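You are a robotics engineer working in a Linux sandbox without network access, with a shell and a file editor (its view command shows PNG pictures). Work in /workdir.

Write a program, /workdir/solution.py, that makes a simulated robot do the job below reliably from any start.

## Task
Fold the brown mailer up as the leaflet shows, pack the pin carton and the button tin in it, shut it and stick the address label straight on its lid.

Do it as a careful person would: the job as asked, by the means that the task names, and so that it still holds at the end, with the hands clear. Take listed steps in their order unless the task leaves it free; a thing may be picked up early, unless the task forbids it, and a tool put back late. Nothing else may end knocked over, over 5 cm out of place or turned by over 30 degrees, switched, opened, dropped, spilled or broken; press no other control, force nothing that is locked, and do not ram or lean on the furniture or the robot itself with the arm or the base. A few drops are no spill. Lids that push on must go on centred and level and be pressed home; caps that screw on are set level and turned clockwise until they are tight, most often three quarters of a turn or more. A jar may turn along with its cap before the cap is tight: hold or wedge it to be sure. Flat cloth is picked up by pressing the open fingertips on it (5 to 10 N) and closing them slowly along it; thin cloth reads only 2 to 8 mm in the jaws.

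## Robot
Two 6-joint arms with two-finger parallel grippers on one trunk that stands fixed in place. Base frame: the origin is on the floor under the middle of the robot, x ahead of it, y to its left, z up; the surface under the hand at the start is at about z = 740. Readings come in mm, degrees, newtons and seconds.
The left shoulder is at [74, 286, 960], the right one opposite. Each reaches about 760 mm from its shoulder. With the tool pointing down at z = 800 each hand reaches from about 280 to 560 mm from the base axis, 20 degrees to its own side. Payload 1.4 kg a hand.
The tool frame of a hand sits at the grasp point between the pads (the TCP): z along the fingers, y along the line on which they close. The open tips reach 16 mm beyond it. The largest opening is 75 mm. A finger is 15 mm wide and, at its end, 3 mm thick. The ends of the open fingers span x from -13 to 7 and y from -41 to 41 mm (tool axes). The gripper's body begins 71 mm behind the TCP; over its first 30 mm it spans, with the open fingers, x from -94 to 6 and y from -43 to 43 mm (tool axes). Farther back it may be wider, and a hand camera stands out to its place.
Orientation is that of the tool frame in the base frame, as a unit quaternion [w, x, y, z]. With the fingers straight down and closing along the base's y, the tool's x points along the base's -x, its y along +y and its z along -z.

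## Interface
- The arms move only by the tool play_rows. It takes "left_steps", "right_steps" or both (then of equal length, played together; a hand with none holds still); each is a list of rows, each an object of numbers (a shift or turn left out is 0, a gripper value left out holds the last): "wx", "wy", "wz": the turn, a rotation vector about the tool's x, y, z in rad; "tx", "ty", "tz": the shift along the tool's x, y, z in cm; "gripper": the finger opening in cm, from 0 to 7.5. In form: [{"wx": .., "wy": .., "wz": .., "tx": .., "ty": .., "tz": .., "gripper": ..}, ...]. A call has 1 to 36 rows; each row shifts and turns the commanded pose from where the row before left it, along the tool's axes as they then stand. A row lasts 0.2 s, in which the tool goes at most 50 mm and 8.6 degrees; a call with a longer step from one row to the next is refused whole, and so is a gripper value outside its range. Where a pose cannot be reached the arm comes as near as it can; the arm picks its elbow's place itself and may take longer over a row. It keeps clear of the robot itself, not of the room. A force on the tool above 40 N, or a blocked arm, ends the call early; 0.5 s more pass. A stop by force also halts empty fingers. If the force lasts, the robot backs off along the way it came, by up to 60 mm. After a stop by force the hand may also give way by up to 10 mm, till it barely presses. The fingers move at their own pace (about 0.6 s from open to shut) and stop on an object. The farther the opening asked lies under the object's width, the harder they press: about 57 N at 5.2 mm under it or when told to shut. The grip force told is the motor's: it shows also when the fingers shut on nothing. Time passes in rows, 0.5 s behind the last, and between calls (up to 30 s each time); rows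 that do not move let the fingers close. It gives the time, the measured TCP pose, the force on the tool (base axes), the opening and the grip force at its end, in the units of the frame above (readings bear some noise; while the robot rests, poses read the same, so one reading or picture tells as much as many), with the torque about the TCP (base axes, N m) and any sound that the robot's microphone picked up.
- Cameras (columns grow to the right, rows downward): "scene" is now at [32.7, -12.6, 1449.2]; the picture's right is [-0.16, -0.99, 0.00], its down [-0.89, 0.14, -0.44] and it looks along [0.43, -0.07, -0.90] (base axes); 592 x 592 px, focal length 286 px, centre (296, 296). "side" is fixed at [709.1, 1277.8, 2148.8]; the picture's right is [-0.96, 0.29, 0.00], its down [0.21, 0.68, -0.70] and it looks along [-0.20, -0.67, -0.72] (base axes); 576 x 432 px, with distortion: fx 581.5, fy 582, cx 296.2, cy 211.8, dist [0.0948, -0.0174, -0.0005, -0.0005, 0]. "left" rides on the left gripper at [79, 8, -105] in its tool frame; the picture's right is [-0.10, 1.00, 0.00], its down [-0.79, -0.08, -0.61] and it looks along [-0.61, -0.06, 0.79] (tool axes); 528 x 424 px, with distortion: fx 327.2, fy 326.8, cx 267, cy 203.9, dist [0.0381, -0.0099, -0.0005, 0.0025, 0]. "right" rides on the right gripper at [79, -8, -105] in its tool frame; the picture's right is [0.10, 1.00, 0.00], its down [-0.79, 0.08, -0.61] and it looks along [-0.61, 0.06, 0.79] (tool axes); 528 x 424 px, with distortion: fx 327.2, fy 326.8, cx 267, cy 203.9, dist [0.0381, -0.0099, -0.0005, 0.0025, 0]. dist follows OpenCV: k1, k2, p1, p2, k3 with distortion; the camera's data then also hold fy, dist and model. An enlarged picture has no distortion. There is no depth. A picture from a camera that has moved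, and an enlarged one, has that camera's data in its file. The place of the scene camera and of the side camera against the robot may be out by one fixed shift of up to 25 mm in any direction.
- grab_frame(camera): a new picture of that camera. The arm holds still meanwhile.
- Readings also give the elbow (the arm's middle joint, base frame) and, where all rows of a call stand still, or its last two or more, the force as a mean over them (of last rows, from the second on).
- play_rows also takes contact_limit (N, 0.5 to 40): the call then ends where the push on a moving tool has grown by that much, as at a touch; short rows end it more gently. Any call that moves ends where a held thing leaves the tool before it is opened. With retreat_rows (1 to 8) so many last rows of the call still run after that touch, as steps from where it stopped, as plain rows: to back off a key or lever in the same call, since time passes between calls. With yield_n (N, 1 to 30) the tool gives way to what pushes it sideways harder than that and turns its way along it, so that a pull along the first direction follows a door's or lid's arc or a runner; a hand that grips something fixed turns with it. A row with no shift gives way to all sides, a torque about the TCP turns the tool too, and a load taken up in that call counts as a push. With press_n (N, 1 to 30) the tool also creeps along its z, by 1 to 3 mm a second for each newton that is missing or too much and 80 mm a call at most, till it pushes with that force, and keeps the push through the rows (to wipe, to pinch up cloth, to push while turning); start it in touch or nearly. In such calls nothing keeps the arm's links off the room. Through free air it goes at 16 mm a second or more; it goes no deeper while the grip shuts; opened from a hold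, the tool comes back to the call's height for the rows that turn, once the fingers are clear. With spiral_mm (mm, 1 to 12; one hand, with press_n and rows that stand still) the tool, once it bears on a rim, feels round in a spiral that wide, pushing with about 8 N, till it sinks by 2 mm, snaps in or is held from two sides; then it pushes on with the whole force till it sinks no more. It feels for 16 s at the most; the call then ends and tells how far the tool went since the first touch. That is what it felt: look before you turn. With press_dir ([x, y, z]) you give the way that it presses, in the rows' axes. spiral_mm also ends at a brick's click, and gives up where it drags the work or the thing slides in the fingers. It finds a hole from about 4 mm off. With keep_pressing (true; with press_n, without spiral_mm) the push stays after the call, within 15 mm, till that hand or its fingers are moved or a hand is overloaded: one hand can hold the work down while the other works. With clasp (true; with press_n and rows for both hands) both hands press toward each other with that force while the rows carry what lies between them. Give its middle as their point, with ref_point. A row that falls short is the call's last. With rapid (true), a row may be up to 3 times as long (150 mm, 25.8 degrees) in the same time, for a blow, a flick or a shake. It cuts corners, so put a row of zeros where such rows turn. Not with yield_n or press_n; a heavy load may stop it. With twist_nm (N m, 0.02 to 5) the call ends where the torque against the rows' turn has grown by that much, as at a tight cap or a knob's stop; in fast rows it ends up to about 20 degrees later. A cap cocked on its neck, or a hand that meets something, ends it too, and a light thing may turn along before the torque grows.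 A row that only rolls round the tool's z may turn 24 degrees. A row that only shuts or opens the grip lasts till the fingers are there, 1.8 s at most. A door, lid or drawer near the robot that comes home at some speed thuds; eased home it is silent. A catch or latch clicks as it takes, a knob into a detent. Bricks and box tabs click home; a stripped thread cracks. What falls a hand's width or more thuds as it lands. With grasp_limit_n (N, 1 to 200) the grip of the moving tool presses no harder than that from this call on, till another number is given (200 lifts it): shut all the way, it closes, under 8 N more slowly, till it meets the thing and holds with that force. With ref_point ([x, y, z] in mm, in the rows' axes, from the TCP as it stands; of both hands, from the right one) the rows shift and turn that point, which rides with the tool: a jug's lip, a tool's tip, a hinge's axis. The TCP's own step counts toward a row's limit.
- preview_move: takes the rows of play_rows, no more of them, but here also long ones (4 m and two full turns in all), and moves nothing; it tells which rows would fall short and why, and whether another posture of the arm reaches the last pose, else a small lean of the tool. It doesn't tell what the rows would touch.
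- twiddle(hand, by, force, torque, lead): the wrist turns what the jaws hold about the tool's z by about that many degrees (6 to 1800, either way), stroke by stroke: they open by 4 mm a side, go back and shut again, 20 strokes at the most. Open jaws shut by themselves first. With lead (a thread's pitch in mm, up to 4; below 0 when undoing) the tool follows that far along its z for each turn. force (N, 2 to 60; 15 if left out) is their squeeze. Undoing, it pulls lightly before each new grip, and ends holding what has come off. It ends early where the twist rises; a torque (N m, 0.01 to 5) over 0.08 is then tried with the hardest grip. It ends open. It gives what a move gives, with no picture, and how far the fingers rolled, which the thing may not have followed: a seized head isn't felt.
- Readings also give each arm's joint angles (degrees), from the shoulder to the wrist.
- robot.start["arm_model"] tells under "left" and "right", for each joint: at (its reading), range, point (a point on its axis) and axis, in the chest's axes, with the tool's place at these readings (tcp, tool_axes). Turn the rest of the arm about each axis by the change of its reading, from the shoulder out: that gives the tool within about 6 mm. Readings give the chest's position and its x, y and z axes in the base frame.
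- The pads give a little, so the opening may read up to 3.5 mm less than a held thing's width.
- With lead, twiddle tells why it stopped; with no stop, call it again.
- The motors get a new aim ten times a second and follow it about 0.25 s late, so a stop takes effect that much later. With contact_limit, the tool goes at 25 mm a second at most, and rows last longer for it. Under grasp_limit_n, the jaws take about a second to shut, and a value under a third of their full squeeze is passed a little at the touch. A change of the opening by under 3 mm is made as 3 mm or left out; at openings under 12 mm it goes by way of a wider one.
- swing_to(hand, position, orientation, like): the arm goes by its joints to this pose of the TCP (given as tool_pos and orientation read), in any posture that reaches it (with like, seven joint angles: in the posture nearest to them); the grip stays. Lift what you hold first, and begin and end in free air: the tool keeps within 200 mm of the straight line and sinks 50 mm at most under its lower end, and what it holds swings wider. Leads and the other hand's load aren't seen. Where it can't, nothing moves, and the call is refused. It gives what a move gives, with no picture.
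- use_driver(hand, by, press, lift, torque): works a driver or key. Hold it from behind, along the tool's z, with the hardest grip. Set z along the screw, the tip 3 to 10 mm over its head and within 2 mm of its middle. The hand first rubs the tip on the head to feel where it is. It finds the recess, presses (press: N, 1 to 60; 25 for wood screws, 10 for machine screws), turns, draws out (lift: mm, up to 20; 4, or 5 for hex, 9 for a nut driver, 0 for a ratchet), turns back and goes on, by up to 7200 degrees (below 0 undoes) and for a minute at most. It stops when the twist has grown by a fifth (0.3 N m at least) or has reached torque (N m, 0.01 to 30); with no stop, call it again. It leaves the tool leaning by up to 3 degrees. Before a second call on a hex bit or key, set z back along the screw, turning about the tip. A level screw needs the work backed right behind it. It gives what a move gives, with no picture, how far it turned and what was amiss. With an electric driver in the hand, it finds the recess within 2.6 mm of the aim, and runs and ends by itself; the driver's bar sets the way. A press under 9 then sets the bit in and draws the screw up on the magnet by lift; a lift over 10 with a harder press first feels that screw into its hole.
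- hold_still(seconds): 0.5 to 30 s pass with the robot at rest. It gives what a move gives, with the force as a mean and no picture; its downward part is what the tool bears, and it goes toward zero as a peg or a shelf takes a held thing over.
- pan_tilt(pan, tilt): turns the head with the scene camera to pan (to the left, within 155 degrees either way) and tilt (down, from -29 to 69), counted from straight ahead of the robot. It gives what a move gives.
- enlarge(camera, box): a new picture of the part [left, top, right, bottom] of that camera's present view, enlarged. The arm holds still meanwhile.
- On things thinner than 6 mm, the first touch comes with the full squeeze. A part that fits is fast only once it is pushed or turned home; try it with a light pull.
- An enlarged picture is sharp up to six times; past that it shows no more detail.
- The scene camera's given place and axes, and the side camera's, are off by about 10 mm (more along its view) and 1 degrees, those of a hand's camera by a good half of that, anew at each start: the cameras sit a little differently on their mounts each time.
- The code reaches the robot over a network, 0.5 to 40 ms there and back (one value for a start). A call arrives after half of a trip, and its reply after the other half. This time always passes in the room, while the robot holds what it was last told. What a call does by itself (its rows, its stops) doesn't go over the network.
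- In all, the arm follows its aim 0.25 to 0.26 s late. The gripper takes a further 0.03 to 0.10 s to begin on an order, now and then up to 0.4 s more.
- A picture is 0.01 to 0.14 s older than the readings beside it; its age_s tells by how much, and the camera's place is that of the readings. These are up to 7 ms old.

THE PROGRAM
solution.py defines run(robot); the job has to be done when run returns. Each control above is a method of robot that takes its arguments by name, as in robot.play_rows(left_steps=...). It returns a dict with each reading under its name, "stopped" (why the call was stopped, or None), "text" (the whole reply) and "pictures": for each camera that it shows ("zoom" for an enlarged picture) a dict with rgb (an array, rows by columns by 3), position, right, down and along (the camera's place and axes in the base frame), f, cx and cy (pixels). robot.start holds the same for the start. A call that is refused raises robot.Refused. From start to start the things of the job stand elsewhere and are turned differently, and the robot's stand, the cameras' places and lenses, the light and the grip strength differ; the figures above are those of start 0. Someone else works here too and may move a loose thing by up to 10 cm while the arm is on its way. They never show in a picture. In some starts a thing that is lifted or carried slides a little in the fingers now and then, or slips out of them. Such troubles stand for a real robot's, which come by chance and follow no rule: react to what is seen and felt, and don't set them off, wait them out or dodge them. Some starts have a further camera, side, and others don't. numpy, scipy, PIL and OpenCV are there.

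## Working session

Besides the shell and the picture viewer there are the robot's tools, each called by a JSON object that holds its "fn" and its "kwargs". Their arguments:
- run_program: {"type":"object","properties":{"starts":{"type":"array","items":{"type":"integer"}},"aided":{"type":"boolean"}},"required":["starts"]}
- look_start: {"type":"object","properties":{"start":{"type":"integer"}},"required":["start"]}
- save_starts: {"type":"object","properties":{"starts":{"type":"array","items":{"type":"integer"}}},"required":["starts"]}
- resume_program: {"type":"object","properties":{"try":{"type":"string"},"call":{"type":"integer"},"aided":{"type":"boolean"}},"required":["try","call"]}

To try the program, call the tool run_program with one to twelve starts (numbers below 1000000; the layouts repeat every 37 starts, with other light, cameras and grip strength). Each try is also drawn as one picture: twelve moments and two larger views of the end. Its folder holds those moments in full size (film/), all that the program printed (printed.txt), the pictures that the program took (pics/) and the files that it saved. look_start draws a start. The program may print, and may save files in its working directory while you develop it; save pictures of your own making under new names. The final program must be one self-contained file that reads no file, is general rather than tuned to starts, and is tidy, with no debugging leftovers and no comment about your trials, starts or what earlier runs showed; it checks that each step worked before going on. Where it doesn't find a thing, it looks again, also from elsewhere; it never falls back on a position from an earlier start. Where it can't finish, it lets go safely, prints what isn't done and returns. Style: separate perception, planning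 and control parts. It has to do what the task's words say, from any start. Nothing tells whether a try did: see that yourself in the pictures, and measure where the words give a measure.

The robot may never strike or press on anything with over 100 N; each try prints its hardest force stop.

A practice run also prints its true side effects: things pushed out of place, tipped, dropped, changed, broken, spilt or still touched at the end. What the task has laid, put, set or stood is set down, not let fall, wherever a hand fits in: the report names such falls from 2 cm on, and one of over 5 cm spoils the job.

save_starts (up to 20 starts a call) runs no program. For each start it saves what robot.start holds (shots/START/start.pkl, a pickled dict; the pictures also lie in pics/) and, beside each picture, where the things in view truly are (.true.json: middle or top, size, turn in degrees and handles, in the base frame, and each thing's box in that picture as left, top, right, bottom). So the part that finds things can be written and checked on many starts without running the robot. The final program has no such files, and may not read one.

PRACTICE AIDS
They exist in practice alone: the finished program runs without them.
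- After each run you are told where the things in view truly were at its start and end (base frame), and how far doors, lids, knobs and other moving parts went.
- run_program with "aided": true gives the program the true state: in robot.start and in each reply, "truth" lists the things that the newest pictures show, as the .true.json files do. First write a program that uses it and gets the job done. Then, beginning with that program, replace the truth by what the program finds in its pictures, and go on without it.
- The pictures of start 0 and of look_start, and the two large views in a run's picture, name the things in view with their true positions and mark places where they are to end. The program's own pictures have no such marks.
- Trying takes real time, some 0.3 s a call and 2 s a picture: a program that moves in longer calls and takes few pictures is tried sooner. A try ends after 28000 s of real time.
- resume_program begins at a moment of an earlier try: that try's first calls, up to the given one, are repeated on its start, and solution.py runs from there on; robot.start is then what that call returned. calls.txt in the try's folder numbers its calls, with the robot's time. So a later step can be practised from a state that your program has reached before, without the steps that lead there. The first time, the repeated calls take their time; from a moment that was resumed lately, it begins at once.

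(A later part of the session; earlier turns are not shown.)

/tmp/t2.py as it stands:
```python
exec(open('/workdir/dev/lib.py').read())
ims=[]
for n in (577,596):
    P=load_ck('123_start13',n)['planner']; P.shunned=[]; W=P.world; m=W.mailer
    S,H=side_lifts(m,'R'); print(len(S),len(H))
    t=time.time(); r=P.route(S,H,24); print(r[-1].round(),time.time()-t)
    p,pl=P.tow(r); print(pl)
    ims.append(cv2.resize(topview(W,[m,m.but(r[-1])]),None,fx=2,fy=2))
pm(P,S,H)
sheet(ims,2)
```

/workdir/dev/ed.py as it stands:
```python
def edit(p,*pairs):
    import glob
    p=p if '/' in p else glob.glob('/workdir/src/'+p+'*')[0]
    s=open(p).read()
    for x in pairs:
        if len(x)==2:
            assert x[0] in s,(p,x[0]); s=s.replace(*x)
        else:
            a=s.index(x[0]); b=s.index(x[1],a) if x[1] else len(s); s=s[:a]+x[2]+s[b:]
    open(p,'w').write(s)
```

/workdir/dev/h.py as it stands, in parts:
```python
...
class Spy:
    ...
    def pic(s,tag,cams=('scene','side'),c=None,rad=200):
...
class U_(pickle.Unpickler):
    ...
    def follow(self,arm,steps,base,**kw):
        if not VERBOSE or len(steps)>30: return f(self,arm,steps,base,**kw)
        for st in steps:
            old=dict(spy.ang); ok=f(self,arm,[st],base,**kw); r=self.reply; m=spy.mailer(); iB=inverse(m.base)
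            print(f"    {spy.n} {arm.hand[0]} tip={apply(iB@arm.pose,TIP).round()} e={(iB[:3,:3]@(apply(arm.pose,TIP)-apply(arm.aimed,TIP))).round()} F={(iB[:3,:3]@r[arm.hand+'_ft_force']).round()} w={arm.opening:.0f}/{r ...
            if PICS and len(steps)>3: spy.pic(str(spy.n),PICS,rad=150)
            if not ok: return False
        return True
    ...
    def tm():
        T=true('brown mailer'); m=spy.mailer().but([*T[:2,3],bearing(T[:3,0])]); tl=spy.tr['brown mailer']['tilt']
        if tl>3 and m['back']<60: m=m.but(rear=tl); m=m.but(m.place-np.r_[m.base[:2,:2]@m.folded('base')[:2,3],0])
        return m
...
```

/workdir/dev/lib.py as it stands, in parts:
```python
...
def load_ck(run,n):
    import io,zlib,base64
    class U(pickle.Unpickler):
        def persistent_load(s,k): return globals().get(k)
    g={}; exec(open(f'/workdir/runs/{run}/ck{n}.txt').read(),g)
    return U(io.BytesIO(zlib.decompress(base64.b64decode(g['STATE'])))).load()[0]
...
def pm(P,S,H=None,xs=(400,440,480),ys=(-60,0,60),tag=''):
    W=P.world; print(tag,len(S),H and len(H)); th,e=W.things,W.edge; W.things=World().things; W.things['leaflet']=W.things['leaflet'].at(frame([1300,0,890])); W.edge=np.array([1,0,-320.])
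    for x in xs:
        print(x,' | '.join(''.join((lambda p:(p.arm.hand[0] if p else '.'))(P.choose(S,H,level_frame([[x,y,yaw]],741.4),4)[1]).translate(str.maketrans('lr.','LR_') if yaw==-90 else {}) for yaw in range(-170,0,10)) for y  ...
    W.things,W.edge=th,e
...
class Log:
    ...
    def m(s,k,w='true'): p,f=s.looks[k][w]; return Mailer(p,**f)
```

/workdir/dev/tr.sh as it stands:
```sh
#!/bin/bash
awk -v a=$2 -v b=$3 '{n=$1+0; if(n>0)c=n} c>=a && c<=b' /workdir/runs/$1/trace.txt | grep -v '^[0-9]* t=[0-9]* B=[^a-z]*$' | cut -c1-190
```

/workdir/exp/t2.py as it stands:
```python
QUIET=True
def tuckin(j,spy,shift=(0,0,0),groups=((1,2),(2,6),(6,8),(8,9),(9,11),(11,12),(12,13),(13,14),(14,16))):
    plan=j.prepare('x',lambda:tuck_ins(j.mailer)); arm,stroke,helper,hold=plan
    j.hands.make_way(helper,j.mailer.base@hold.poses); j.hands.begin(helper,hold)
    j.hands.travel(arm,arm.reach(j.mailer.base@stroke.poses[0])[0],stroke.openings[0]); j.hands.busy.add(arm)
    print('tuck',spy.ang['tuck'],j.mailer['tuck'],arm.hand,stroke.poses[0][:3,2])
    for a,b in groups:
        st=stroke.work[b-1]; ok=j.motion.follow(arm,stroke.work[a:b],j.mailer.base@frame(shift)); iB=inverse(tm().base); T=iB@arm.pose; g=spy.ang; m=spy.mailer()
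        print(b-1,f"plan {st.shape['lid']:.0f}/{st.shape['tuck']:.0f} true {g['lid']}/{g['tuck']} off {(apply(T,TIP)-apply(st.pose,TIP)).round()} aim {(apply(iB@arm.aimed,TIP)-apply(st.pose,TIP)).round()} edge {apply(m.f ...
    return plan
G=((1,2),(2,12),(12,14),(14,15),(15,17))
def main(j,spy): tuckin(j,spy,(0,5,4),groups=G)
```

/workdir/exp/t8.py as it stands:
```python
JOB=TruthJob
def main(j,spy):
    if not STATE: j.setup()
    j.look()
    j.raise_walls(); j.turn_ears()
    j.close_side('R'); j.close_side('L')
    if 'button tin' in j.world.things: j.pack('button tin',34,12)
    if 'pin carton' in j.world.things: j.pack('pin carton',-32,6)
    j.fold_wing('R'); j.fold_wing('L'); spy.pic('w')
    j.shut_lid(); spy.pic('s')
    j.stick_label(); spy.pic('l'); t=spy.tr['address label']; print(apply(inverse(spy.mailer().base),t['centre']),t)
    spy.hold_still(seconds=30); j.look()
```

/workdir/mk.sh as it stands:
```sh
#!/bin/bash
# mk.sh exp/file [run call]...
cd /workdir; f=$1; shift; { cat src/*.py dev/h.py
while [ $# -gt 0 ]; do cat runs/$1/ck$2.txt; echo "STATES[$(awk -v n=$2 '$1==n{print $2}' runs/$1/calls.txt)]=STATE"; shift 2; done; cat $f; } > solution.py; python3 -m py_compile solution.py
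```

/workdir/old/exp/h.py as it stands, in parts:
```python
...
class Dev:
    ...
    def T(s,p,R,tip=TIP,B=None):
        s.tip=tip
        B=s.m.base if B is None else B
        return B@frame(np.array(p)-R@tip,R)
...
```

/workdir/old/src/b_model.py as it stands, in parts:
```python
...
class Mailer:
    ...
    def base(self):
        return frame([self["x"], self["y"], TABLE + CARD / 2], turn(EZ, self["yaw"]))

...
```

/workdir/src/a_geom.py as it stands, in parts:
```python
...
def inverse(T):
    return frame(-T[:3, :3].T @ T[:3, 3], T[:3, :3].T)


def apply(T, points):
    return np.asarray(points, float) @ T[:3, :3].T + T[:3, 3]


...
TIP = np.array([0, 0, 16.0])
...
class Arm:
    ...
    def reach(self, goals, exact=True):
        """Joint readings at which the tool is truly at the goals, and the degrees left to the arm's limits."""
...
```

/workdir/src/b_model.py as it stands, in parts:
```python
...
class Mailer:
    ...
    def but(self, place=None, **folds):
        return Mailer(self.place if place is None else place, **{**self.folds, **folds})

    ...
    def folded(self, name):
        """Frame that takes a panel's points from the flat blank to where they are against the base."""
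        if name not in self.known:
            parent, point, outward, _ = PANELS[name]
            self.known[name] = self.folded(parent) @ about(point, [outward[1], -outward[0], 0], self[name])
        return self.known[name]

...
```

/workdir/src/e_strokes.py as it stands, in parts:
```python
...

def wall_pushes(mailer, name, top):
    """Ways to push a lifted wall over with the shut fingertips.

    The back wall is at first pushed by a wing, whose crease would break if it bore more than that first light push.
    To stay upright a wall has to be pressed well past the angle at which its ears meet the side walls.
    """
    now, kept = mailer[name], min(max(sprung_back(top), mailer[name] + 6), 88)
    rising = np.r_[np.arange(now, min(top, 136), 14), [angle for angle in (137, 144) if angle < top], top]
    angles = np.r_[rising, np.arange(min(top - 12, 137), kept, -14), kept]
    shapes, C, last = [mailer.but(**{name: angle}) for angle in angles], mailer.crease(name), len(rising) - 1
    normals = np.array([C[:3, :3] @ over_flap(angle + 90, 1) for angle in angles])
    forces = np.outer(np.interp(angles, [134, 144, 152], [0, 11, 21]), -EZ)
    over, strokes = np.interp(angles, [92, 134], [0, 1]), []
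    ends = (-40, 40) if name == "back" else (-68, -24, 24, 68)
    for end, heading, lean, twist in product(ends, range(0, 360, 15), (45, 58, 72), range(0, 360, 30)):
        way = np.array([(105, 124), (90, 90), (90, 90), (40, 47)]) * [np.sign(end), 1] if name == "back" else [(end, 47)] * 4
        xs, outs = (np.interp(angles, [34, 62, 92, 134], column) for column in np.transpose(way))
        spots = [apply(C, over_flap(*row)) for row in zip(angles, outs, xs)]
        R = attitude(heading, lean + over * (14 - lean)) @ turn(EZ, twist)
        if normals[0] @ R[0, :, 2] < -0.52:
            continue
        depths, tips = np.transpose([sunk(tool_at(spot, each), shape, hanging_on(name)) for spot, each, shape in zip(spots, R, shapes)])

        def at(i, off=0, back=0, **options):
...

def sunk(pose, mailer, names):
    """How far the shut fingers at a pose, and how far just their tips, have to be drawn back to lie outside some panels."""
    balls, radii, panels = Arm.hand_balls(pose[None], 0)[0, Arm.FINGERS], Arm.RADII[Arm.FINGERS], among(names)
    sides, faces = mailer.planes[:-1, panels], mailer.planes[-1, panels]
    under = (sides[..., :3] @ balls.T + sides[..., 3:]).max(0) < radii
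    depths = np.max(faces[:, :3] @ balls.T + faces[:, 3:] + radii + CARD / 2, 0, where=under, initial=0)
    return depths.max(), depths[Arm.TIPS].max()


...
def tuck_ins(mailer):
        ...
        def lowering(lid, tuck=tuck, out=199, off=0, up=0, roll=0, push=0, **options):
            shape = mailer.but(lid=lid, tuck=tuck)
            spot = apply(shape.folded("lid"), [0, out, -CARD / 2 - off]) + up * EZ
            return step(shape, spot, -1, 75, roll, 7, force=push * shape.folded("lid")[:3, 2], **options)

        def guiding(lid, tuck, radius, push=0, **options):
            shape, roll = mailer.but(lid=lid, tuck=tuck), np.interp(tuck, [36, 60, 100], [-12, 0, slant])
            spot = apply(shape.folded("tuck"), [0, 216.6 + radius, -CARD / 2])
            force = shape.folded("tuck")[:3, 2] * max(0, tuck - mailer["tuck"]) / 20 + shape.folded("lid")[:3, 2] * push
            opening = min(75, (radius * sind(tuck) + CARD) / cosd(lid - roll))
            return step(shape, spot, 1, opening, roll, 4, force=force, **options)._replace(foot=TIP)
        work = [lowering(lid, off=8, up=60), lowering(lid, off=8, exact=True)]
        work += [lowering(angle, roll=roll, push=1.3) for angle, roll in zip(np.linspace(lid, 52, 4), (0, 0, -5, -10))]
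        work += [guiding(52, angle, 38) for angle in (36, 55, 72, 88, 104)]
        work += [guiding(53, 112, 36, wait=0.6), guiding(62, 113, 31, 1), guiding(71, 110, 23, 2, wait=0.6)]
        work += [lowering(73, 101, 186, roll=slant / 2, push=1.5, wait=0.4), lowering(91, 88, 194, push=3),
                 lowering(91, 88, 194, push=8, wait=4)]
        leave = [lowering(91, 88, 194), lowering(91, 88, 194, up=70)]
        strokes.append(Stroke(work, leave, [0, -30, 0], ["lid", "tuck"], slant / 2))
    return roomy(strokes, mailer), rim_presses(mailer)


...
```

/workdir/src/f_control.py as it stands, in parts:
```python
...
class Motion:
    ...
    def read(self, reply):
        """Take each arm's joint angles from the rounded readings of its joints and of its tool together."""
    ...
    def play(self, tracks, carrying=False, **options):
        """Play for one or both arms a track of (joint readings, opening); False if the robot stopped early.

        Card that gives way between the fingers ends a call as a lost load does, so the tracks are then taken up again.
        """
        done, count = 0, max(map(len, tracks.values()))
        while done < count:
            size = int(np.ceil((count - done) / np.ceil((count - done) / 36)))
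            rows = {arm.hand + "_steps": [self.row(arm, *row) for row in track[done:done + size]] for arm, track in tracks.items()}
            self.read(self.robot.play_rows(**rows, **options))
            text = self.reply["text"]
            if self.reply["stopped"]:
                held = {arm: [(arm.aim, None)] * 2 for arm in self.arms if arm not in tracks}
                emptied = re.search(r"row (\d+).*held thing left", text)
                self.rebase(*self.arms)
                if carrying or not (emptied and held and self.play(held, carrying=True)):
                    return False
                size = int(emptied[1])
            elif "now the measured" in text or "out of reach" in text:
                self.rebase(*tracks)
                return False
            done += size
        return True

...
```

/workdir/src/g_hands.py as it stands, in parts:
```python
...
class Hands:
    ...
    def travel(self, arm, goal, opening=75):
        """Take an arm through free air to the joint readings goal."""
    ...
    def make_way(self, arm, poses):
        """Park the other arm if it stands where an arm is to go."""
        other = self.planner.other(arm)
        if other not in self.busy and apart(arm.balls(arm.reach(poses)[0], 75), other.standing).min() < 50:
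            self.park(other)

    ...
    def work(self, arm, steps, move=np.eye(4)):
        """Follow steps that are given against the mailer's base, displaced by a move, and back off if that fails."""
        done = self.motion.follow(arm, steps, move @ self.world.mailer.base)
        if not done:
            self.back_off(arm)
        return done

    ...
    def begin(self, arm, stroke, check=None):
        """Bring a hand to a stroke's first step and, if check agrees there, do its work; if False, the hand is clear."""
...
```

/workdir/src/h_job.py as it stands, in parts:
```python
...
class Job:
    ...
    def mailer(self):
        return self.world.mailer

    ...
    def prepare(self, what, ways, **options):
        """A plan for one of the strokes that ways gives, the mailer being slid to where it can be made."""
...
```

{"fn": "resume_program", "kwargs": {"try": "129_start33", "call": 787, "aided": true}}

```text
start 33: the program ran to its end; ended at 1947 s after 15 calls; force stops 0; side effects: pc box lid is still touched; pc box left roll is still touched; picture: runs/135_start33/film.png
truly, at the start (base frame, mm): brown mailer middle [472.0, 164.0, 741.0], turned 75.0 degrees; pin carton middle [409.0, 556.0, 748.0], turned -40.0 degrees; brown mailer inside top [468.0, 165.0, 743.0], turned 75.0 degrees; button tin middle [296.0, 508.0, 748.0], turned -59.0 degrees; address label middle [493.0, -204.0, 815.0], turned -125.0 degrees; brown mailer left lid wing middle [286.0, 106.0, 741.0], turned to 0.0 degrees (shut 90.0, open 0.0); brown mailer right lid wing middle [338.0, 306.0, 741.0], turned to 0.0 degrees (shut 90.0, open 0.0); brown mailer tuck flap middle [237.0, 225.0, 741.0], turned to -0.0 degrees (shut 90.0, open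 0.0); brown mailer lid middle [312.0, 206.0, 741.0], turned to -0.0 degrees (shut 90.0, open 0.0); brown mailer left back ear middle [364.0, 75.0, 741.0], turned to 0.0 degrees (shut 90.0, open 0.0); brown mailer right back ear middle [421.0, 295.0, 741.0], turned to 0.0 degrees (shut 90.0, open 0.0); brown mailer back wall middle [391.0, 185.0, 741.0], turned to -0.0 degrees (shut 90.0, open 0.0); brown mailer left inner wall middle [424.0, -16.0, 741.0], turned to 0.0 degrees (shut 90.0, open 0.0); brown mailer left wall top middle [432.0, 14.0, 741.0], turned to 0.0 degrees (shut 90.0, open 0.0); brown mailer left outer wall middle [441.0, 46.0, 741.0], turned to -0.0 degrees (shut 90.0, open 0.0); brown mailer right outer wall middle [503.0, 283.0, 741.0], turned to -0.0 degrees (shut 90.0, open 0.0)
truly, at the end (base frame, mm): brown mailer middle [410.0, -9.0, 741.0], turned -89.0 degrees; pin carton middle [409.0, 22.0, 751.0], turned 1.0 degrees; brown mailer inside top [414.0, -9.0, 743.0], turned -89.0 degrees; button tin middle [410.0, -45.0, 751.0], turned -180.0 degrees; address label middle [493.0, -204.0, 815.0], turned -125.0 degrees; brown mailer left wall top middle [409.0, 81.0, 800.0], turned to 82.8 degrees (shut 90.0, open 0.0); brown mailer tuck flap middle [342.0, -9.0, 785.0], turned to 54.0 degrees (shut 90.0, open 0.0); brown mailer left lid wing middle [408.0, 69.0, 781.0], turned to 102.4 degrees (shut 90.0, open 0.0); brown mailer front wall middle [356.0, -9.0, 770.0], turned to 91.3 degrees (shut 90.0, open 0.0); brown mailer left inner wall middle [409.0, 78.0, 772.0], turned to 97.5 degrees (shut 90.0, open 0.0); brown mailer left outer wall middle [409.0, 85.0, 771.0], turned to 90.2 degrees (shut 90.0, open 0.0); brown mailer lid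 middle [410.0, -9.0, 802.0], turned to 85.8 degrees (shut 90.0, open 0.0); brown mailer right lid wing middle [409.0, -86.0, 781.0], turned to 101.9 degrees (shut 90.0, open 0.0); brown mailer right front ear middle [381.0, -99.0, 769.0], turned to 89.5 degrees (shut 90.0, open 0.0); brown mailer right wall top middle [411.0, -99.0, 800.0], turned to 81.3 degrees (shut 90.0, open 0.0); brown mailer right inner wall middle [411.0, -95.0, 772.0], turned to 97.9 degrees (shut 90.0, open 0.0)
truly, parts that move: brown mailer left lid wing turns from 90 (shut) to 0 (open) degrees: 0 at the start, 0 to 102.6 on the way, 102.4 at the end; brown mailer right lid wing turns from 90 (shut) to 0 (open) degrees: 0 at the start, 0 to 101.9 on the way, 101.9 at the end; brown mailer tuck flap turns from 90 (shut) to 0 (open) degrees: -0 at the start, -0 to 116 on the way, 54 at the end; brown mailer lid turns from 90 (shut) to 0 (open) degrees: -0 at the start, -0.2 to 85.8 on the way, 85.8 at the end; brown mailer left back ear turns from 90 (shut) to 0 (open) degrees: 0 at the start, 0 to 0 on the way, 0 at the end; brown mailer right back ear turns from 90 (shut) to 0 (open) degrees: 0 at the start, 0 to 0 on the way, 0 at the end; brown mailer back wall turns from 90 (shut) to 0 (open) degrees: -0 at the start, -0 to 91.3 on the way, 91.3 at the end; brown mailer left inner wall turns from 90 (shut) to 0 (open) degrees: 0 at the start, 0 to 97.9 on the way, 97.5 at the end
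tuck 64.7 65.62096571574295 right [-0.8  0.  -0.6]
1 plan -0/66 true -0.2/64.7 off [0. 3. 4.] aim [1. 4. 4.] edge [  8. 185.] w=75 
11 plan 53/112 true 45.8/115.9 off [2. 5. 5.] aim [ 2. 13.  7.] edge [-38.  81.] w=44 
13 plan 71/110 true 59.9/116.0 off [-2.  5.  9.] aim [4. 4. 1.] edge [-40.  59.] w=42 
14 plan 73/101 true 60.9/70.6 off [-2.  9.  8.] aim [ 2. -5. -1.] edge [-78.  71.] w=75 
16 plan 91/88 true 85.8/54.0 off [-0.  3.  3.] aim [ 16. -17. -14.] edge [-84.  23.] w=75 
real 64 cpu 1
```

```bash
cd /workdir && grep -E '^#|TROUBLE|slide|  do ' runs/129_start31/trace.txt | head -32 | cut -c1-150; dev/tr.sh 129_start31 218 272 | grep -E 'wL|wR|back=|lid=|tuck=|do ' | cut -c1-160
```

```text
#84 t=172     
  slide to [470. -20. -50.]
#102 t=215 [474. -25. -47.]    
  do l z=[ 0.2 -0.  -1. ] at=[-98.  82.  75.] n=18 
#123 t=274     
  do l z=[ 0. -0. -1.] at=[-102.   82.   74.] n=18 
#142 t=329  back=20   
  do l z=[ 0. -0. -1.] at=[-114.   80.   74.] n=18 
#161 t=385  back=28   
  do l z=[ 0.3  0.  -0.9] at=[-64. -83.  76.] n=14 
#182 t=440  front=18   
  do l z=[ 0.3  0.  -0.9] at=[-64. -82.  76.] n=14 
#202 t=500  front=44   
  do l z=[ 0.4 -0.  -0.9] at=[-61. -78.  92.] n=9 
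#218 t=539 [465. -34. -51.] front=88 back=31 feR=-14 feL=-14   
  do l z=[ 0.8 -0.5 -0.3] at=[-163.  204.   69.] n=14 hold [132. -25.  18.]
#237 t=598  back=50   
  slide to [470. -40. -70.]
  do l z=[ 0.6  0.1 -0.8] at=[  3. -60. 109.] n=11 
#253 t=630 [470. -40. -69.]    
  do l z=[ 0.9 -0.2 -0.3] at=[-163.  156.   90.] n=18 hold [184.  -1.  18.]
#272 t=689 [480. -40. -72.] back=38 wL=62   
  do l z=[ 0.9  0.2 -0.3] at=[-168.  136.   89.] n=19 hold [184.  -1.  18.]
#289 t=745  back=46 wL=62   
  do l z=[ 0.9 -0.2 -0.3] at=[-164.  155.   95.] n=18 hold [184.  -1.  18.]
#308 t=803  back=48 wL=62   
  do l z=[ 0.9 -0.2 -0.3] at=[-163.  150.   96.] n=18 hold [184.  -1.  18.]
#327 t=861  wL=62   
  do l z=[ 0.8  0.  -0.5] at=[-158.  132.  112.] n=18 hold [184.  -1.  18.]
#346 t=918  wL=47   
  do l z=[ 1.   0.  -0.3] at=[-166.  136.   95.] n=18 hold [184.  -1.  18.]
#364 t=977     
228 t=570 l tip=[-81 51 81] e=[-1 4 -1] F=[0 5 -3] w=0 r tip=[134 -27 -2] e=[-3 10 13] F=[0 -0 22] w=0 B=[463 -34 -51],0 lid=3 back=96 
230 t=581 l tip=[-138 162 86] e=[0 0 2] F=[-1 -6 3] w=0 B=[463 -35 -51],0 lid=1 
232 t=590 r tip=[73 -175 313] e=[-1 0 -1] F=[0 -1 -2] w=75 B=[463 -35 -50],0 back=50 
#237 t=598  back=50   
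  do l z=[ 0.6  0.1 -0.8] at=[  3. -60. 109.] n=11 
245 t=617 l tip=[51 -58 37] e=[0 -0 -4] F=[1 1 -3] w=3 B=[470 -40 -69],0 back=48 
  do l z=[ 0.9 -0.2 -0.3] at=[-163.  156.   90.] n=18 hold [184.  -1.  18.]
263 t=661 l tip=[-69 7 4] e=[-2 -1 2] F=[-3 -4 3] w=0 r tip=[175 -4 1] e=[-12 12 18] F=[1 -0 21] w=0 B=[480 -40 -72],0 beL=-1 back=37 
265 t=674 l tip=[-148 82 105] e=[-0 -1 1] F=[1 -6 2] w=0 B=[480 -40 -72],0 wL=62 
267 t=683 l tip=[-149 82 105] e=[-1 -1 1] F=[1 -6 2] w=0 r tip=[143 -172 311] e=[-1 -2 -1] F=[1 -0 -2] w=75 B=[480 -40 -72],0 lid=-1 
#272 t=689 [480. -40. -72.] back=38 wL=62   
  do l z=[ 0.9  0.2 -0.3] at=[-168.  136.   89.] n=19 hold [184.  -1.  18.]
```

```bash
cd /workdir && python3 - <<'EOF'
exec(open('dev/ed.py').read())
edit('e',('''guiding(71, 110, 23, 2, wait=0.6)]''','''guiding(71, 110, 23, 2), guiding(78, 103, 17, 2.5, wait=0.6)]'''),
('lowering(73, 101, 186, roll=slant / 2, push=1.5, wait=0.4)','lowering(80, 96, 186, push=2, wait=0.4)'))
EOF
sed -i 's/^G=.*/G=((1,2),(2,12),(12,15),(15,16),(16,18))/' exp/t2.py; ./mk.sh exp/t2.py 129_start33 787; cat /tmp/t8.py 2>/dev/null | head -20
```

```text
import glob,re
for f in sorted(glob.glob('runs/12[2-4]_*/trace.txt'),key=lambda f:int(re.search(r'start(\d+)',f)[1])):
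    L=open(f).read().split('\n'); out=[]; cur=None
    for l in L:
        if l.startswith('  do '):
            m=re.search(r'do (.) z=\[(.*?)\] at=\[(.*?)\]',l); at=[float(x) for x in m[3].split()]
            cur=[m[1],'('+','.join(m[2].split())+')'] if 'hold' in l and abs(at[0])>110 and at[1]>70 and len(out)<2 else None
        elif cur is not None:
            if l.startswith('#'): out.append(' '.join(cur+['>']+re.findall(r'(?:back|w[LR])=-?\d+',l.split('ERR')[0]))); cur=None
            else: cur+=[x.replace('back','b').replace('=','') for x in re.findall(r'(?:back|w[LR]|lid)=-?\d+',l)][:3] if len(cur)<5 else []
    print(f[5:-10].replace('_start',' '),' | '.join(out))
```

{"fn": "resume_program", "kwargs": {"try": "129_start33", "call": 787, "aided": true}}

```text
start 33: the program ran to its end; ended at 1946 s after 15 calls; force stops 0; side effects: pc box lid is still touched; pc box left roll is still touched; picture: runs/136_start33/film.png
truly, at the start (base frame, mm): brown mailer middle [472.0, 164.0, 741.0], turned 75.0 degrees; pin carton middle [409.0, 556.0, 748.0], turned -40.0 degrees; brown mailer inside top [468.0, 165.0, 743.0], turned 75.0 degrees; button tin middle [296.0, 508.0, 748.0], turned -59.0 degrees; address label middle [493.0, -204.0, 815.0], turned -125.0 degrees; brown mailer left lid wing middle [286.0, 106.0, 741.0], turned to 0.0 degrees (shut 90.0, open 0.0); brown mailer right lid wing middle [338.0, 306.0, 741.0], turned to 0.0 degrees (shut 90.0, open 0.0); brown mailer tuck flap middle [237.0, 225.0, 741.0], turned to -0.0 degrees (shut 90.0, open 0.0); brown mailer lid middle [312.0, 206.0, 741.0], turned to -0.0 degrees (shut 90.0, open 0.0); brown mailer left back ear middle [364.0, 75.0, 741.0], turned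 to 0.0 degrees (shut 90.0, open 0.0); brown mailer right back ear middle [421.0, 295.0, 741.0], turned to 0.0 degrees (shut 90.0, open 0.0); brown mailer back wall middle [391.0, 185.0, 741.0], turned to -0.0 degrees (shut 90.0, open 0.0); brown mailer left inner wall middle [424.0, -16.0, 741.0], turned to 0.0 degrees (shut 90.0, open 0.0); brown mailer left wall top middle [432.0, 14.0, 741.0], turned to 0.0 degrees (shut 90.0, open 0.0); brown mailer left outer wall middle [441.0, 46.0, 741.0], turned to -0.0 degrees (shut 90.0, open 0.0); brown mailer right outer wall middle [503.0, 283.0, 741.0], turned to -0.0 degrees (shut 90.0, open 0.0)
truly, at the end (base frame, mm): brown mailer middle [410.0, -9.0, 741.0], turned -89.0 degrees; pin carton middle [410.0, 22.0, 751.0], turned 2.0 degrees; brown mailer inside top [414.0, -9.0, 743.0], turned -89.0 degrees; button tin middle [411.0, -45.0, 751.0], turned -178.0 degrees; address label middle [493.0, -204.0, 815.0], turned -125.0 degrees; brown mailer left wall top middle [408.0, 81.0, 800.0], turned to 83.3 degrees (shut 90.0, open 0.0); brown mailer tuck flap middle [342.0, -10.0, 785.0], turned to 53.0 degrees (shut 90.0, open 0.0); brown mailer left lid wing middle [407.0, 69.0, 781.0], turned to 102.4 degrees (shut 90.0, open 0.0); brown mailer front wall middle [357.0, -10.0, 770.0], turned to 91.3 degrees (shut 90.0, open 0.0); brown mailer left inner wall middle [408.0, 78.0, 772.0], turned to 96.4 degrees (shut 90.0, open 0.0); brown mailer left outer wall middle [408.0, 85.0, 771.0], turned to 89.8 degrees (shut 90.0, open 0.0); brown mailer lid middle [410.0, -9.0, 802.0], turned to 85.9 degrees (shut 90.0, open 0.0); brown mailer right lid wing middle [411.0, -86.0, 781.0], turned to 101.8 degrees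 (shut 90.0, open 0.0); brown mailer right front ear middle [383.0, -100.0, 769.0], turned to 89.5 degrees (shut 90.0, open 0.0); brown mailer right wall top middle [412.0, -99.0, 800.0], turned to 81.3 degrees (shut 90.0, open 0.0); brown mailer right inner wall middle [412.0, -95.0, 772.0], turned to 97.9 degrees (shut 90.0, open 0.0)
truly, parts that move: brown mailer left lid wing turns from 90 (shut) to 0 (open) degrees: 0 at the start, 0 to 102.6 on the way, 102.4 at the end; brown mailer right lid wing turns from 90 (shut) to 0 (open) degrees: 0 at the start, 0 to 101.9 on the way, 101.8 at the end; brown mailer tuck flap turns from 90 (shut) to 0 (open) degrees: -0 at the start, -0 to 115.9 on the way, 53 at the end; brown mailer lid turns from 90 (shut) to 0 (open) degrees: -0 at the start, -0.2 to 85.9 on the way, 85.9 at the end; brown mailer left back ear turns from 90 (shut) to 0 (open) degrees: 0 at the start, 0 to 0 on the way, 0 at the end; brown mailer right back ear turns from 90 (shut) to 0 (open) degrees: 0 at the start, 0 to 0 on the way, 0 at the end; brown mailer back wall turns from 90 (shut) to 0 (open) degrees: -0 at the start, -0 to 91.3 on the way, 90.1 at the end; brown mailer left inner wall turns from 90 (shut) to 0 (open) degrees: 0 at the start, 0 to 97.9 on the way, 96.4 at the end
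tuck 64.7 65.62096571574295 right [-0.8  0.  -0.6]
1 plan -0/66 true -0.2/64.7 off [0. 4. 3.] aim [1. 4. 4.] edge [  8. 185.] w=75 
11 plan 53/112 true 47.2/115.9 off [1. 4. 3.] aim [ 2. 13.  7.] edge [-39.  78.] w=44 
14 plan 78/103 true 67.1/115.1 off [-2.  4. 12.] aim [-2.  4. 11.] edge [-40.  46.] w=38 STOP
15 plan 80/96 true 74.2/67.8 off [-2.  1.  5.] aim [ 3. -5. -1.] edge [-79.  45.] w=74 
17 plan 91/88 true 85.9/53.0 off [-0.  2.  3.] aim [ 16. -17. -14.] edge [-85.  26.] w=74 
real 59 cpu 1
```

```bash
cd /workdir && sed -i 's/(0,5,4)/(0,-6,-4)/' exp/t2.py; ./mk.sh exp/t2.py 129_start33 787
```

```text
(no output)
```

{"fn": "resume_program", "kwargs": {"try": "129_start33", "call": 787, "aided": true}}

```text
start 33: the program ran to its end; ended at 1950 s after 18 calls; force stops 0; side effects: pc box lid is still touched; pc box left roll is still touched; picture: runs/137_start33/film.png
truly, at the start (base frame, mm): brown mailer middle [472.0, 164.0, 741.0], turned 75.0 degrees; pin carton middle [409.0, 556.0, 748.0], turned -40.0 degrees; brown mailer inside top [468.0, 165.0, 743.0], turned 75.0 degrees; button tin middle [296.0, 508.0, 748.0], turned -59.0 degrees; address label middle [493.0, -204.0, 815.0], turned -125.0 degrees; brown mailer left lid wing middle [286.0, 106.0, 741.0], turned to 0.0 degrees (shut 90.0, open 0.0); brown mailer right lid wing middle [338.0, 306.0, 741.0], turned to 0.0 degrees (shut 90.0, open 0.0); brown mailer tuck flap middle [237.0, 225.0, 741.0], turned to -0.0 degrees (shut 90.0, open 0.0); brown mailer lid middle [312.0, 206.0, 741.0], turned to -0.0 degrees (shut 90.0, open 0.0); brown mailer left back ear middle [364.0, 75.0, 741.0], turned to 0.0 degrees (shut 90.0, open 0.0); brown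 mailer right back ear middle [421.0, 295.0, 741.0], turned to 0.0 degrees (shut 90.0, open 0.0); brown mailer back wall middle [391.0, 185.0, 741.0], turned to -0.0 degrees (shut 90.0, open 0.0); brown mailer left inner wall middle [424.0, -16.0, 741.0], turned to 0.0 degrees (shut 90.0, open 0.0); brown mailer left wall top middle [432.0, 14.0, 741.0], turned to 0.0 degrees (shut 90.0, open 0.0); brown mailer left outer wall middle [441.0, 46.0, 741.0], turned to -0.0 degrees (shut 90.0, open 0.0); brown mailer right outer wall middle [503.0, 283.0, 741.0], turned to -0.0 degrees (shut 90.0, open 0.0)
truly, at the end (base frame, mm): brown mailer middle [405.0, -10.0, 741.0], turned -92.0 degrees; pin carton middle [406.0, 21.0, 751.0], turned -1.0 degrees; brown mailer inside top [409.0, -10.0, 743.0], turned -92.0 degrees; button tin middle [404.0, -46.0, 751.0], turned 178.0 degrees; address label middle [493.0, -204.0, 815.0], turned -125.0 degrees; brown mailer left wall top middle [407.0, 80.0, 800.0], turned to 81.5 degrees (shut 90.0, open 0.0); brown mailer front wall middle [351.0, -8.0, 770.0], turned to 89.4 degrees (shut 90.0, open 0.0); brown mailer tuck flap middle [354.0, -8.0, 769.0], turned to 88.0 degrees (shut 90.0, open 0.0); brown mailer left lid wing middle [408.0, 68.0, 776.0], turned to 102.4 degrees (shut 90.0, open 0.0); brown mailer left inner wall middle [407.0, 76.0, 772.0], turned to 97.9 degrees (shut 90.0, open 0.0); brown mailer left outer wall middle [408.0, 83.0, 771.0], turned to 90.4 degrees (shut 90.0, open 0.0); brown mailer lid middle [405.0, -10.0, 797.0], turned to 91.5 degrees (shut 90.0, open 0.0); brown mailer right front ear middle [372.0, -99.0, 769.0], turned to 89.5 degrees (shut 90.0, open 0.0); brown mailer right lid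 wing middle [403.0, -87.0, 776.0], turned to 101.9 degrees (shut 90.0, open 0.0); brown mailer right wall top middle [402.0, -100.0, 800.0], turned to 81.3 degrees (shut 90.0, open 0.0); brown mailer right inner wall middle [402.0, -96.0, 772.0], turned to 97.9 degrees (shut 90.0, open 0.0)
truly, parts that move: brown mailer left lid wing turns from 90 (shut) to 0 (open) degrees: 0 at the start, 0 to 102.6 on the way, 102.4 at the end; brown mailer right lid wing turns from 90 (shut) to 0 (open) degrees: 0 at the start, 0 to 101.9 on the way, 101.9 at the end; brown mailer tuck flap turns from 90 (shut) to 0 (open) degrees: -0 at the start, -0 to 116 on the way, 88 at the end; brown mailer lid turns from 90 (shut) to 0 (open) degrees: -0 at the start, -0.2 to 91.5 on the way, 91.5 at the end; brown mailer left back ear turns from 90 (shut) to 0 (open) degrees: 0 at the start, 0 to 0 on the way, 0 at the end; brown mailer right back ear turns from 90 (shut) to 0 (open) degrees: 0 at the start, 0 to 0 on the way, 0 at the end; brown mailer back wall turns from 90 (shut) to 0 (open) degrees: -0 at the start, -0 to 91.3 on the way, 90.8 at the end; brown mailer left inner wall turns from 90 (shut) to 0 (open) degrees: 0 at the start, 0 to 97.9 on the way, 97.9 at the end
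tuck 64.7 65.62096571574295 right [-0.8  0.  -0.6]
1 plan -0/66 true -0.2/64.7 off [ 0. -6. -3.] aim [ 1. -7. -4.] edge [  8. 185.] w=75 
11 plan 53/112 true 57.0/106.8 off [ 2. -5. -2.] aim [ 1.  3. -1.] edge [-49.  64.] w=44 
14 plan 78/103 true 75.6/111.7 off [-0. -1. -0.] aim [ 6. -5. -9.] edge [-41.  31.] w=38 
15 plan 80/96 true 84.2/95.0 off [ 1. -8. -5.] aim [  6. -12.  -9.] edge [-51.  15.] w=75 
17 plan 91/88 true 91.5/88.0 off [ 1. -5. -4.] aim [ 20. -23. -22.] edge [-51.   2.] w=75 
real 70 cpu 1
```

```bash
cd /workdir && cat > exp/w1.py <<'EOF'
QUIET=True
def main(j,spy):
    j.planner.whim=0
    plan=j.prepare('x',lambda:wall_pushes(j.mailer,'back',149)); arm,stroke,helper,hold=plan
    j.hands.make_way(helper,j.mailer.base@hold.poses); j.hands.begin(helper,hold)
    j.hands.travel(arm,arm.reach(j.mailer.base@stroke.poses[0])[0],stroke.openings[0]); j.hands.busy.add(arm)
    print('back',spy.ang['back'],j.mailer['back'],arm.hand,stroke.poses[0][:3,:3].T.round(2).tolist())
    for a in range(1,8):
        st=stroke.work[a]; ok=j.motion.follow(arm,[st],j.mailer.base); iB=inverse(tm().base); T=iB@arm.pose; g=spy.ang
        print(a,f"plan {st.shape['back']:.0f} true {g['back']} lid {g['lid']} w {g['wingL']} tip {apply(inverse(spy.mailer().folded('lid'))@T,TIP).round()} off {(apply(T,TIP)-apply(st.pose,TIP)).round()}",'' if ok else 'STOP')
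        if a in (2,4): spy.pic('a',('scene','side'),c=apply(j.mailer.base,[-80,80,80]),rad=130)
EOF
./mk.sh exp/w1.py 129_start31 253
```

```text
(no output)
```

{"fn": "resume_program", "kwargs": {"try": "129_start31", "call": 253, "aided": true}}

```text
start 31: the program ran to its end; ended at 663 s after 18 calls; force stops 0; side effects: pc box right inner is still touched; pc box left dust is still touched; picture: runs/138_start31/film.png
truly, at the start (base frame, mm): brown mailer middle [471.0, -44.0, 741.0], turned -19.0 degrees; pin carton middle [448.0, 346.0, 748.0], turned -122.0 degrees; brown mailer inside top [472.0, -40.0, 743.0], turned -19.0 degrees; button tin middle [352.0, 228.0, 748.0], turned -165.0 degrees; address label middle [350.0, -209.0, 815.0], turned -125.0 degrees; brown mailer left front ear middle [337.0, -84.0, 741.0], turned to -0.0 degrees (shut 90.0, open 0.0); label feeder middle [383.0, -232.0, 777.0], turned -125.0 degrees; brown mailer left outer wall middle [355.0, -4.0, 741.0], turned to -0.0 degrees (shut 90.0, open 0.0); brown mailer left wall top middle [324.0, 6.0, 741.0], turned to 0.0 degrees (shut 90.0, open 0.0); brown mailer front wall middle [444.0, -122.0, 741.0], turned to 0.0 degrees (shut 90.0, open 0.0); brown mailer left inner wall middle [294.0, 16.0, 741.0], turned to 0.0 degrees (shut 90.0, open 0.0); brown mailer left back ear middle [389.0, 70.0, 741.0], turned to 0.0 degrees (shut 90.0, open 0.0); brown mailer left lid wing middle [426.0, 146.0, 741.0], turned to 0.0 degrees (shut 90.0, open 0.0); brown mailer back wall middle [497.0, 35.0, 741.0], turned to -0.0 degrees (shut 90.0, open 0.0); brown mailer right front ear middle [552.0, -157.0, 741.0], turned to -0.0 degrees (shut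 90.0, open 0.0); brown mailer lid middle [523.0, 112.0, 741.0], turned to -0.0 degrees (shut 90.0, open 0.0)
truly, at the end (base frame, mm): brown mailer middle [473.0, -36.0, 751.0], turned -72.0 degrees; pin carton middle [448.0, 346.0, 748.0], turned -122.0 degrees; brown mailer inside top [477.0, -35.0, 752.0], turned -72.0 degrees; button tin middle [352.0, 228.0, 748.0], turned -165.0 degrees; address label middle [350.0, -209.0, 815.0], turned -125.0 degrees; brown mailer right inner wall middle [532.0, -213.0, 741.0], turned to 0.3 degrees (shut 90.0, open 0.0); brown mailer right wall top middle [522.0, -183.0, 741.0], turned to 1.4 degrees (shut 90.0, open 0.0); brown mailer right outer wall middle [511.0, -152.0, 742.0], turned to 2.9 degrees (shut 90.0, open 0.0); brown mailer left back ear middle [508.0, 93.0, 779.0], turned to -1.3 degrees (shut 90.0, open 0.0); brown mailer left outer wall middle [435.0, 79.0, 760.0], turned to -0.2 degrees (shut 90.0, open 0.0); brown mailer right front ear middle [450.0, -165.0, 769.0], turned to -13.8 degrees (shut 90.0, open 0.0); brown mailer left front ear middle [380.0, 49.0, 787.0], turned to -13.8 degrees (shut 90.0, open 0.0); brown mailer left wall top middle [424.0, 110.0, 763.0], turned to 0.6 degrees (shut 90.0, open 0.0); brown mailer right back ear middle [578.0, -123.0, 762.0], turned to 0.5 degrees (shut 90.0, open 0.0); brown mailer back wall middle [544.0, -15.0, 772.0], turned to 46.3 degrees (shut 90.0, open 0.0); brown mailer left lid wing middle [557.0, 84.0, 850.0], turned to 49.2 degrees (shut 90.0, open 0.0)
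truly, parts that move: brown mailer left front ear turns from 90 (shut) to 0 (open) degrees: -0 at the start, -29.3 to 0.4 on the way, -13.8 at the end; brown mailer left outer wall turns from 90 (shut) to 0 (open) degrees: -0 at the start, -0.5 to 0.3 on the way, -0.2 at the end; brown mailer left wall top turns from 90 (shut) to 0 (open) degrees: 0 at the start, 0 to 0.8 on the way, 0.6 at the end; brown mailer front wall turns from 90 (shut) to 0 (open) degrees: 0 at the start, 0 to 148.8 on the way, 85.7 at the end; brown mailer left inner wall turns from 90 (shut) to 0 (open) degrees: 0 at the start, 0 to 0 on the way, -0 at the end; brown mailer left back ear turns from 90 (shut) to 0 (open) degrees: 0 at the start, -1.3 to 6.4 on the way, -1.3 at the end; brown mailer left lid wing turns from 90 (shut) to 0 (open) degrees: 0 at the start, -0.5 to 49.2 on the way, 49.2 at the end; brown mailer back wall turns from 90 (shut) to 0 (open) degrees: -0 at the start, -0 to 95.5 on the way, 46.3 at the end
back 48.3 47.498630734542274 left [[-0.07, -0.88, 0.48], [-0.39, -0.41, -0.82], [0.92, -0.25, -0.31]]
1 plan 47 true 48.3 lid 0.6 w 1.4 tip [-97. 162. -20.] off [ 1.  1. -1.] 
2 plan 47 true 48.3 lid 0.6 w 1.4 tip [-98. 160. -12.] off [-1.  0. -2.] 
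3 plan 61 true 61.0 lid 0.6 w 1.6 tip [-90. 143.  -7.] off [-0. -1. -2.] 
4 plan 75 true 53.7 lid 0.6 w 1.4 tip [-92. 138.  26.] off [-2. -1. -2.] 
5 plan 89 true 53.7 lid 0.6 w 1.4 tip [-92. 129.  46.] off [-2. -1. -3.] 
6 plan 103 true 52.0 lid 0.6 w 1.4 tip [-79. 105.  57.] off [-3. -3. -3.] 
7 plan 117 true 46.3 lid 0.6 w 49.2 tip [-69.  71.  67.] off [ -9. -14.  -2.] 
real 37 cpu 3
```

View /workdir/runs/138_start31/m.png

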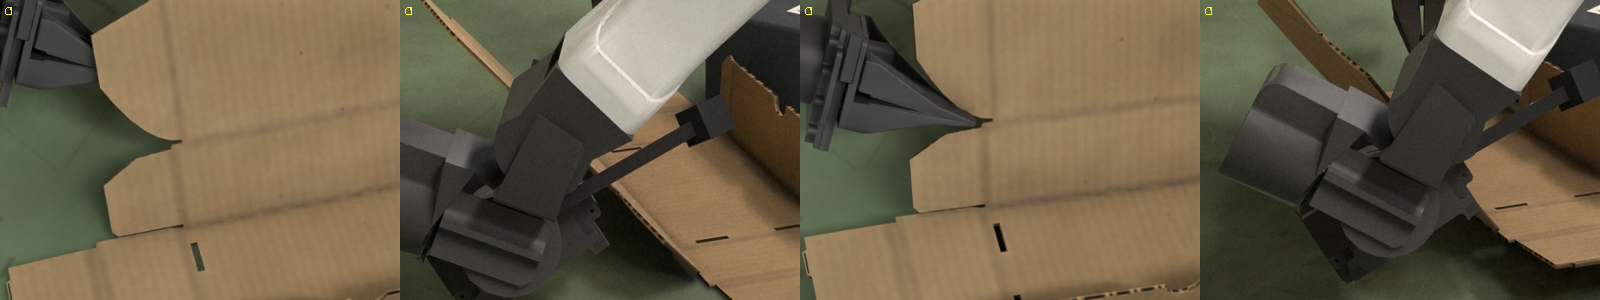

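```bash
cd /workdir; cut -c1-220 runs/136_start33/trace.txt | tail -n +6; grep -c . runs/138_start31/trace.txt; tail -8 runs/138_start31/trace.txt | cut -c1-170; grep -n "guiding(\|lowering(" src/e_strokes.py
```

```text
793 t=1916 l tip=[-91 -15 62] e=[14 10 13] F=[-0 -2 14] w=0 B=[406 -6 -90],0  
794 t=1920 r tip=[-12 24 209] e=[1 -2 -1] F=[3 -5 -2] w=75 B=[406 -6 -90],0  
795 t=1923 r tip=[-14 30 156] e=[-1 -0 2] F=[-1 -0 2] w=75 B=[406 -6 -90],0  
796 t=1924 r tip=[-14 30 153] e=[-0 -0 -1] F=[-0 1 2] w=75 B=[406 -6 -90],0  
797 t=1928 r tip=[-14 -34 129] e=[-2 9 2] F=[1 -3 2] w=70 B=[406 -6 -90],0 lid=40 
798 t=1932 r tip=[-13 -17 102] e=[-1 -10 -3] F=[4 -6 6] w=44 B=[406 -6 -90],0 tuck=116 lid=47 
   ! 799 ['stopped in row 12 (right hand): the held thing left the tool; the commanded pose is now the measured one']
799 t=1936 l tip=[-88 -16 63] e=[17 10 14] F=[-2 -1 5] w=0 r tip=[-16 -29 85] e=[-8 4 12] F=[2 -2 2] w=40 B=[411 -4 -88],0 tuck=111 tL=83 lid=67 stopped in row 12 (right hand): the held thing left the tool; the commanded
   ! 800 ['stopped in row 2 (right hand): the held thing left the tool; the commanded pose is now the measured one']
800 t=1937 r tip=[-16 -28 85] e=[-0 1 1] F=[3 -3 2] w=38 B=[411 -4 -88],0 tuck=115 stopped in row 2 (right hand): the held thing left the tool; the commanded pose is now the measured one
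801 t=1939 l tip=[-88 -14 64] e=[1 1 1] F=[-1 0 1] w=0 r tip=[-16 -55 82] e=[-5 7 6] F=[2 -3 3] w=74 B=[410 -5 -88],0 tuck=68 lid=74 feR=90 
802 t=1946 r tip=[-14 -64 66] e=[-17 19 17] F=[1 -2 10] w=74 B=[410 -5 -88],0 tuck=53 lid=86 
12
258 t=650 l tip=[-97 142 69] e=[0 2 1] F=[-0 -1 -1] w=0 B=[470 -40 -69],0  
259 t=652 l tip=[-97 140 67] e=[-0 -0 -1] F=[2 7 -4] w=0 B=[470 -40 -69],0  
260 t=653 l tip=[-98 133 71] e=[-1 -2 -2] F=[1 8 -4] w=0 B=[470 -40 -69],0  
265 t=655 l tip=[-90 103 75] e=[-1 -0 -4] F=[1 7 -4] w=0 B=[470 -40 -69],0 wL=2 back=61 
266 t=657 l tip=[-92 83 83] e=[-1 -0 -3] F=[-1 6 -5] w=0 B=[471 -41 -69],6 iR=2 tR=2 oR=2 back=54 
269 t=659 l tip=[-92 61 87] e=[-2 -1 -3] F=[1 6 -4] w=0 B=[470 -40 -69],3 tR=0 
270 t=661 l tip=[-79 40 75] e=[-2 -0 -3] F=[-0 1 -4] w=0 B=[471 -40 -69],5 back=52 feL=-14 
271 t=663 l tip=[-69 17 58] e=[-3 0 -1] F=[-6 -4 1] w=0 r tip=[174 -3 0] e=[-12 11 17] F=[2 1 22] w=0 B=[478 -40 -72],5 back=46 wL=49 
454:        def lowering(lid, tuck=tuck, out=199, off=0, up=0, roll=0, push=0, **options):
459:        def guiding(lid, tuck, radius, push=0, **options):
465:        work = [lowering(lid, off=8, up=60), lowering(lid, off=8, exact=True)]
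466:        work += [lowering(angle, roll=roll, push=1.3) for angle, roll in zip(np.linspace(lid, 52, 4), (0, 0, -5, -10))]
467:        work += [guiding(52, angle, 38) for angle in (36, 55, 72, 88, 104)]
468:        work += [guiding(53, 112, 36, wait=0.6), guiding(62, 113, 31, 1), guiding(71, 110, 23, 2), guiding(78, 103, 17, 2.5, wait=0.6)]
469:        work += [lowering(80, 96, 186, push=2, wait=0.4), lowering(91, 88, 194, push=3),
470:                 lowering(91, 88, 194, push=8, wait=4)]
471:        leave = [lowering(91, 88, 194), lowering(91, 88, 194, up=70)]
```

```bash
cd /workdir && python3 - <<'EOF'
exec(open('dev/ed.py').read())
edit('f',('''not (emptied and held and self.play(held, carrying=True)):''','''not (emptied and held and any(self.play(held, carrying=True) for _ in range(3))):'''))
EOF
sed -i 's/(0,-6,-4)/(0,5,4)/' exp/t2.py; ./mk.sh exp/t2.py 129_start33 787
cat > /tmp/w.py <<'EOF'
import sys
exec(open('/workdir/dev/lib.py').read())
src=open('/workdir/src/e_strokes.py').read(); src=src[src.index('def wall_pushes'):src.index('def sunk')]
P=load_ck('129_start31',253)['planner']; m=P.world.mailer
for way in eval(sys.argv[1]):
    exec(src.replace('(90, 90), (90, 90)',way))
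    S,H=wall_pushes(m.but(back=50),'back',149); pm(P,S,H,xs=(440,480),tag=way+' second')
    S,H=wall_pushes(m.but(back=31),'back',100); pm(P,S,H,xs=(440,480),tag=way+' first')
EOF
(python3 /tmp/w.py "['(90, 90), (90, 90)','(88, 112), (84, 100)']" > /tmp/w1.txt 2>&1 &) ; (python3 /tmp/w.py "['(78, 108), (76, 98)','(90, 112), (90, 106)']" > /tmp/w2.txt 2>&1 &)
```

```text
(no output)
```

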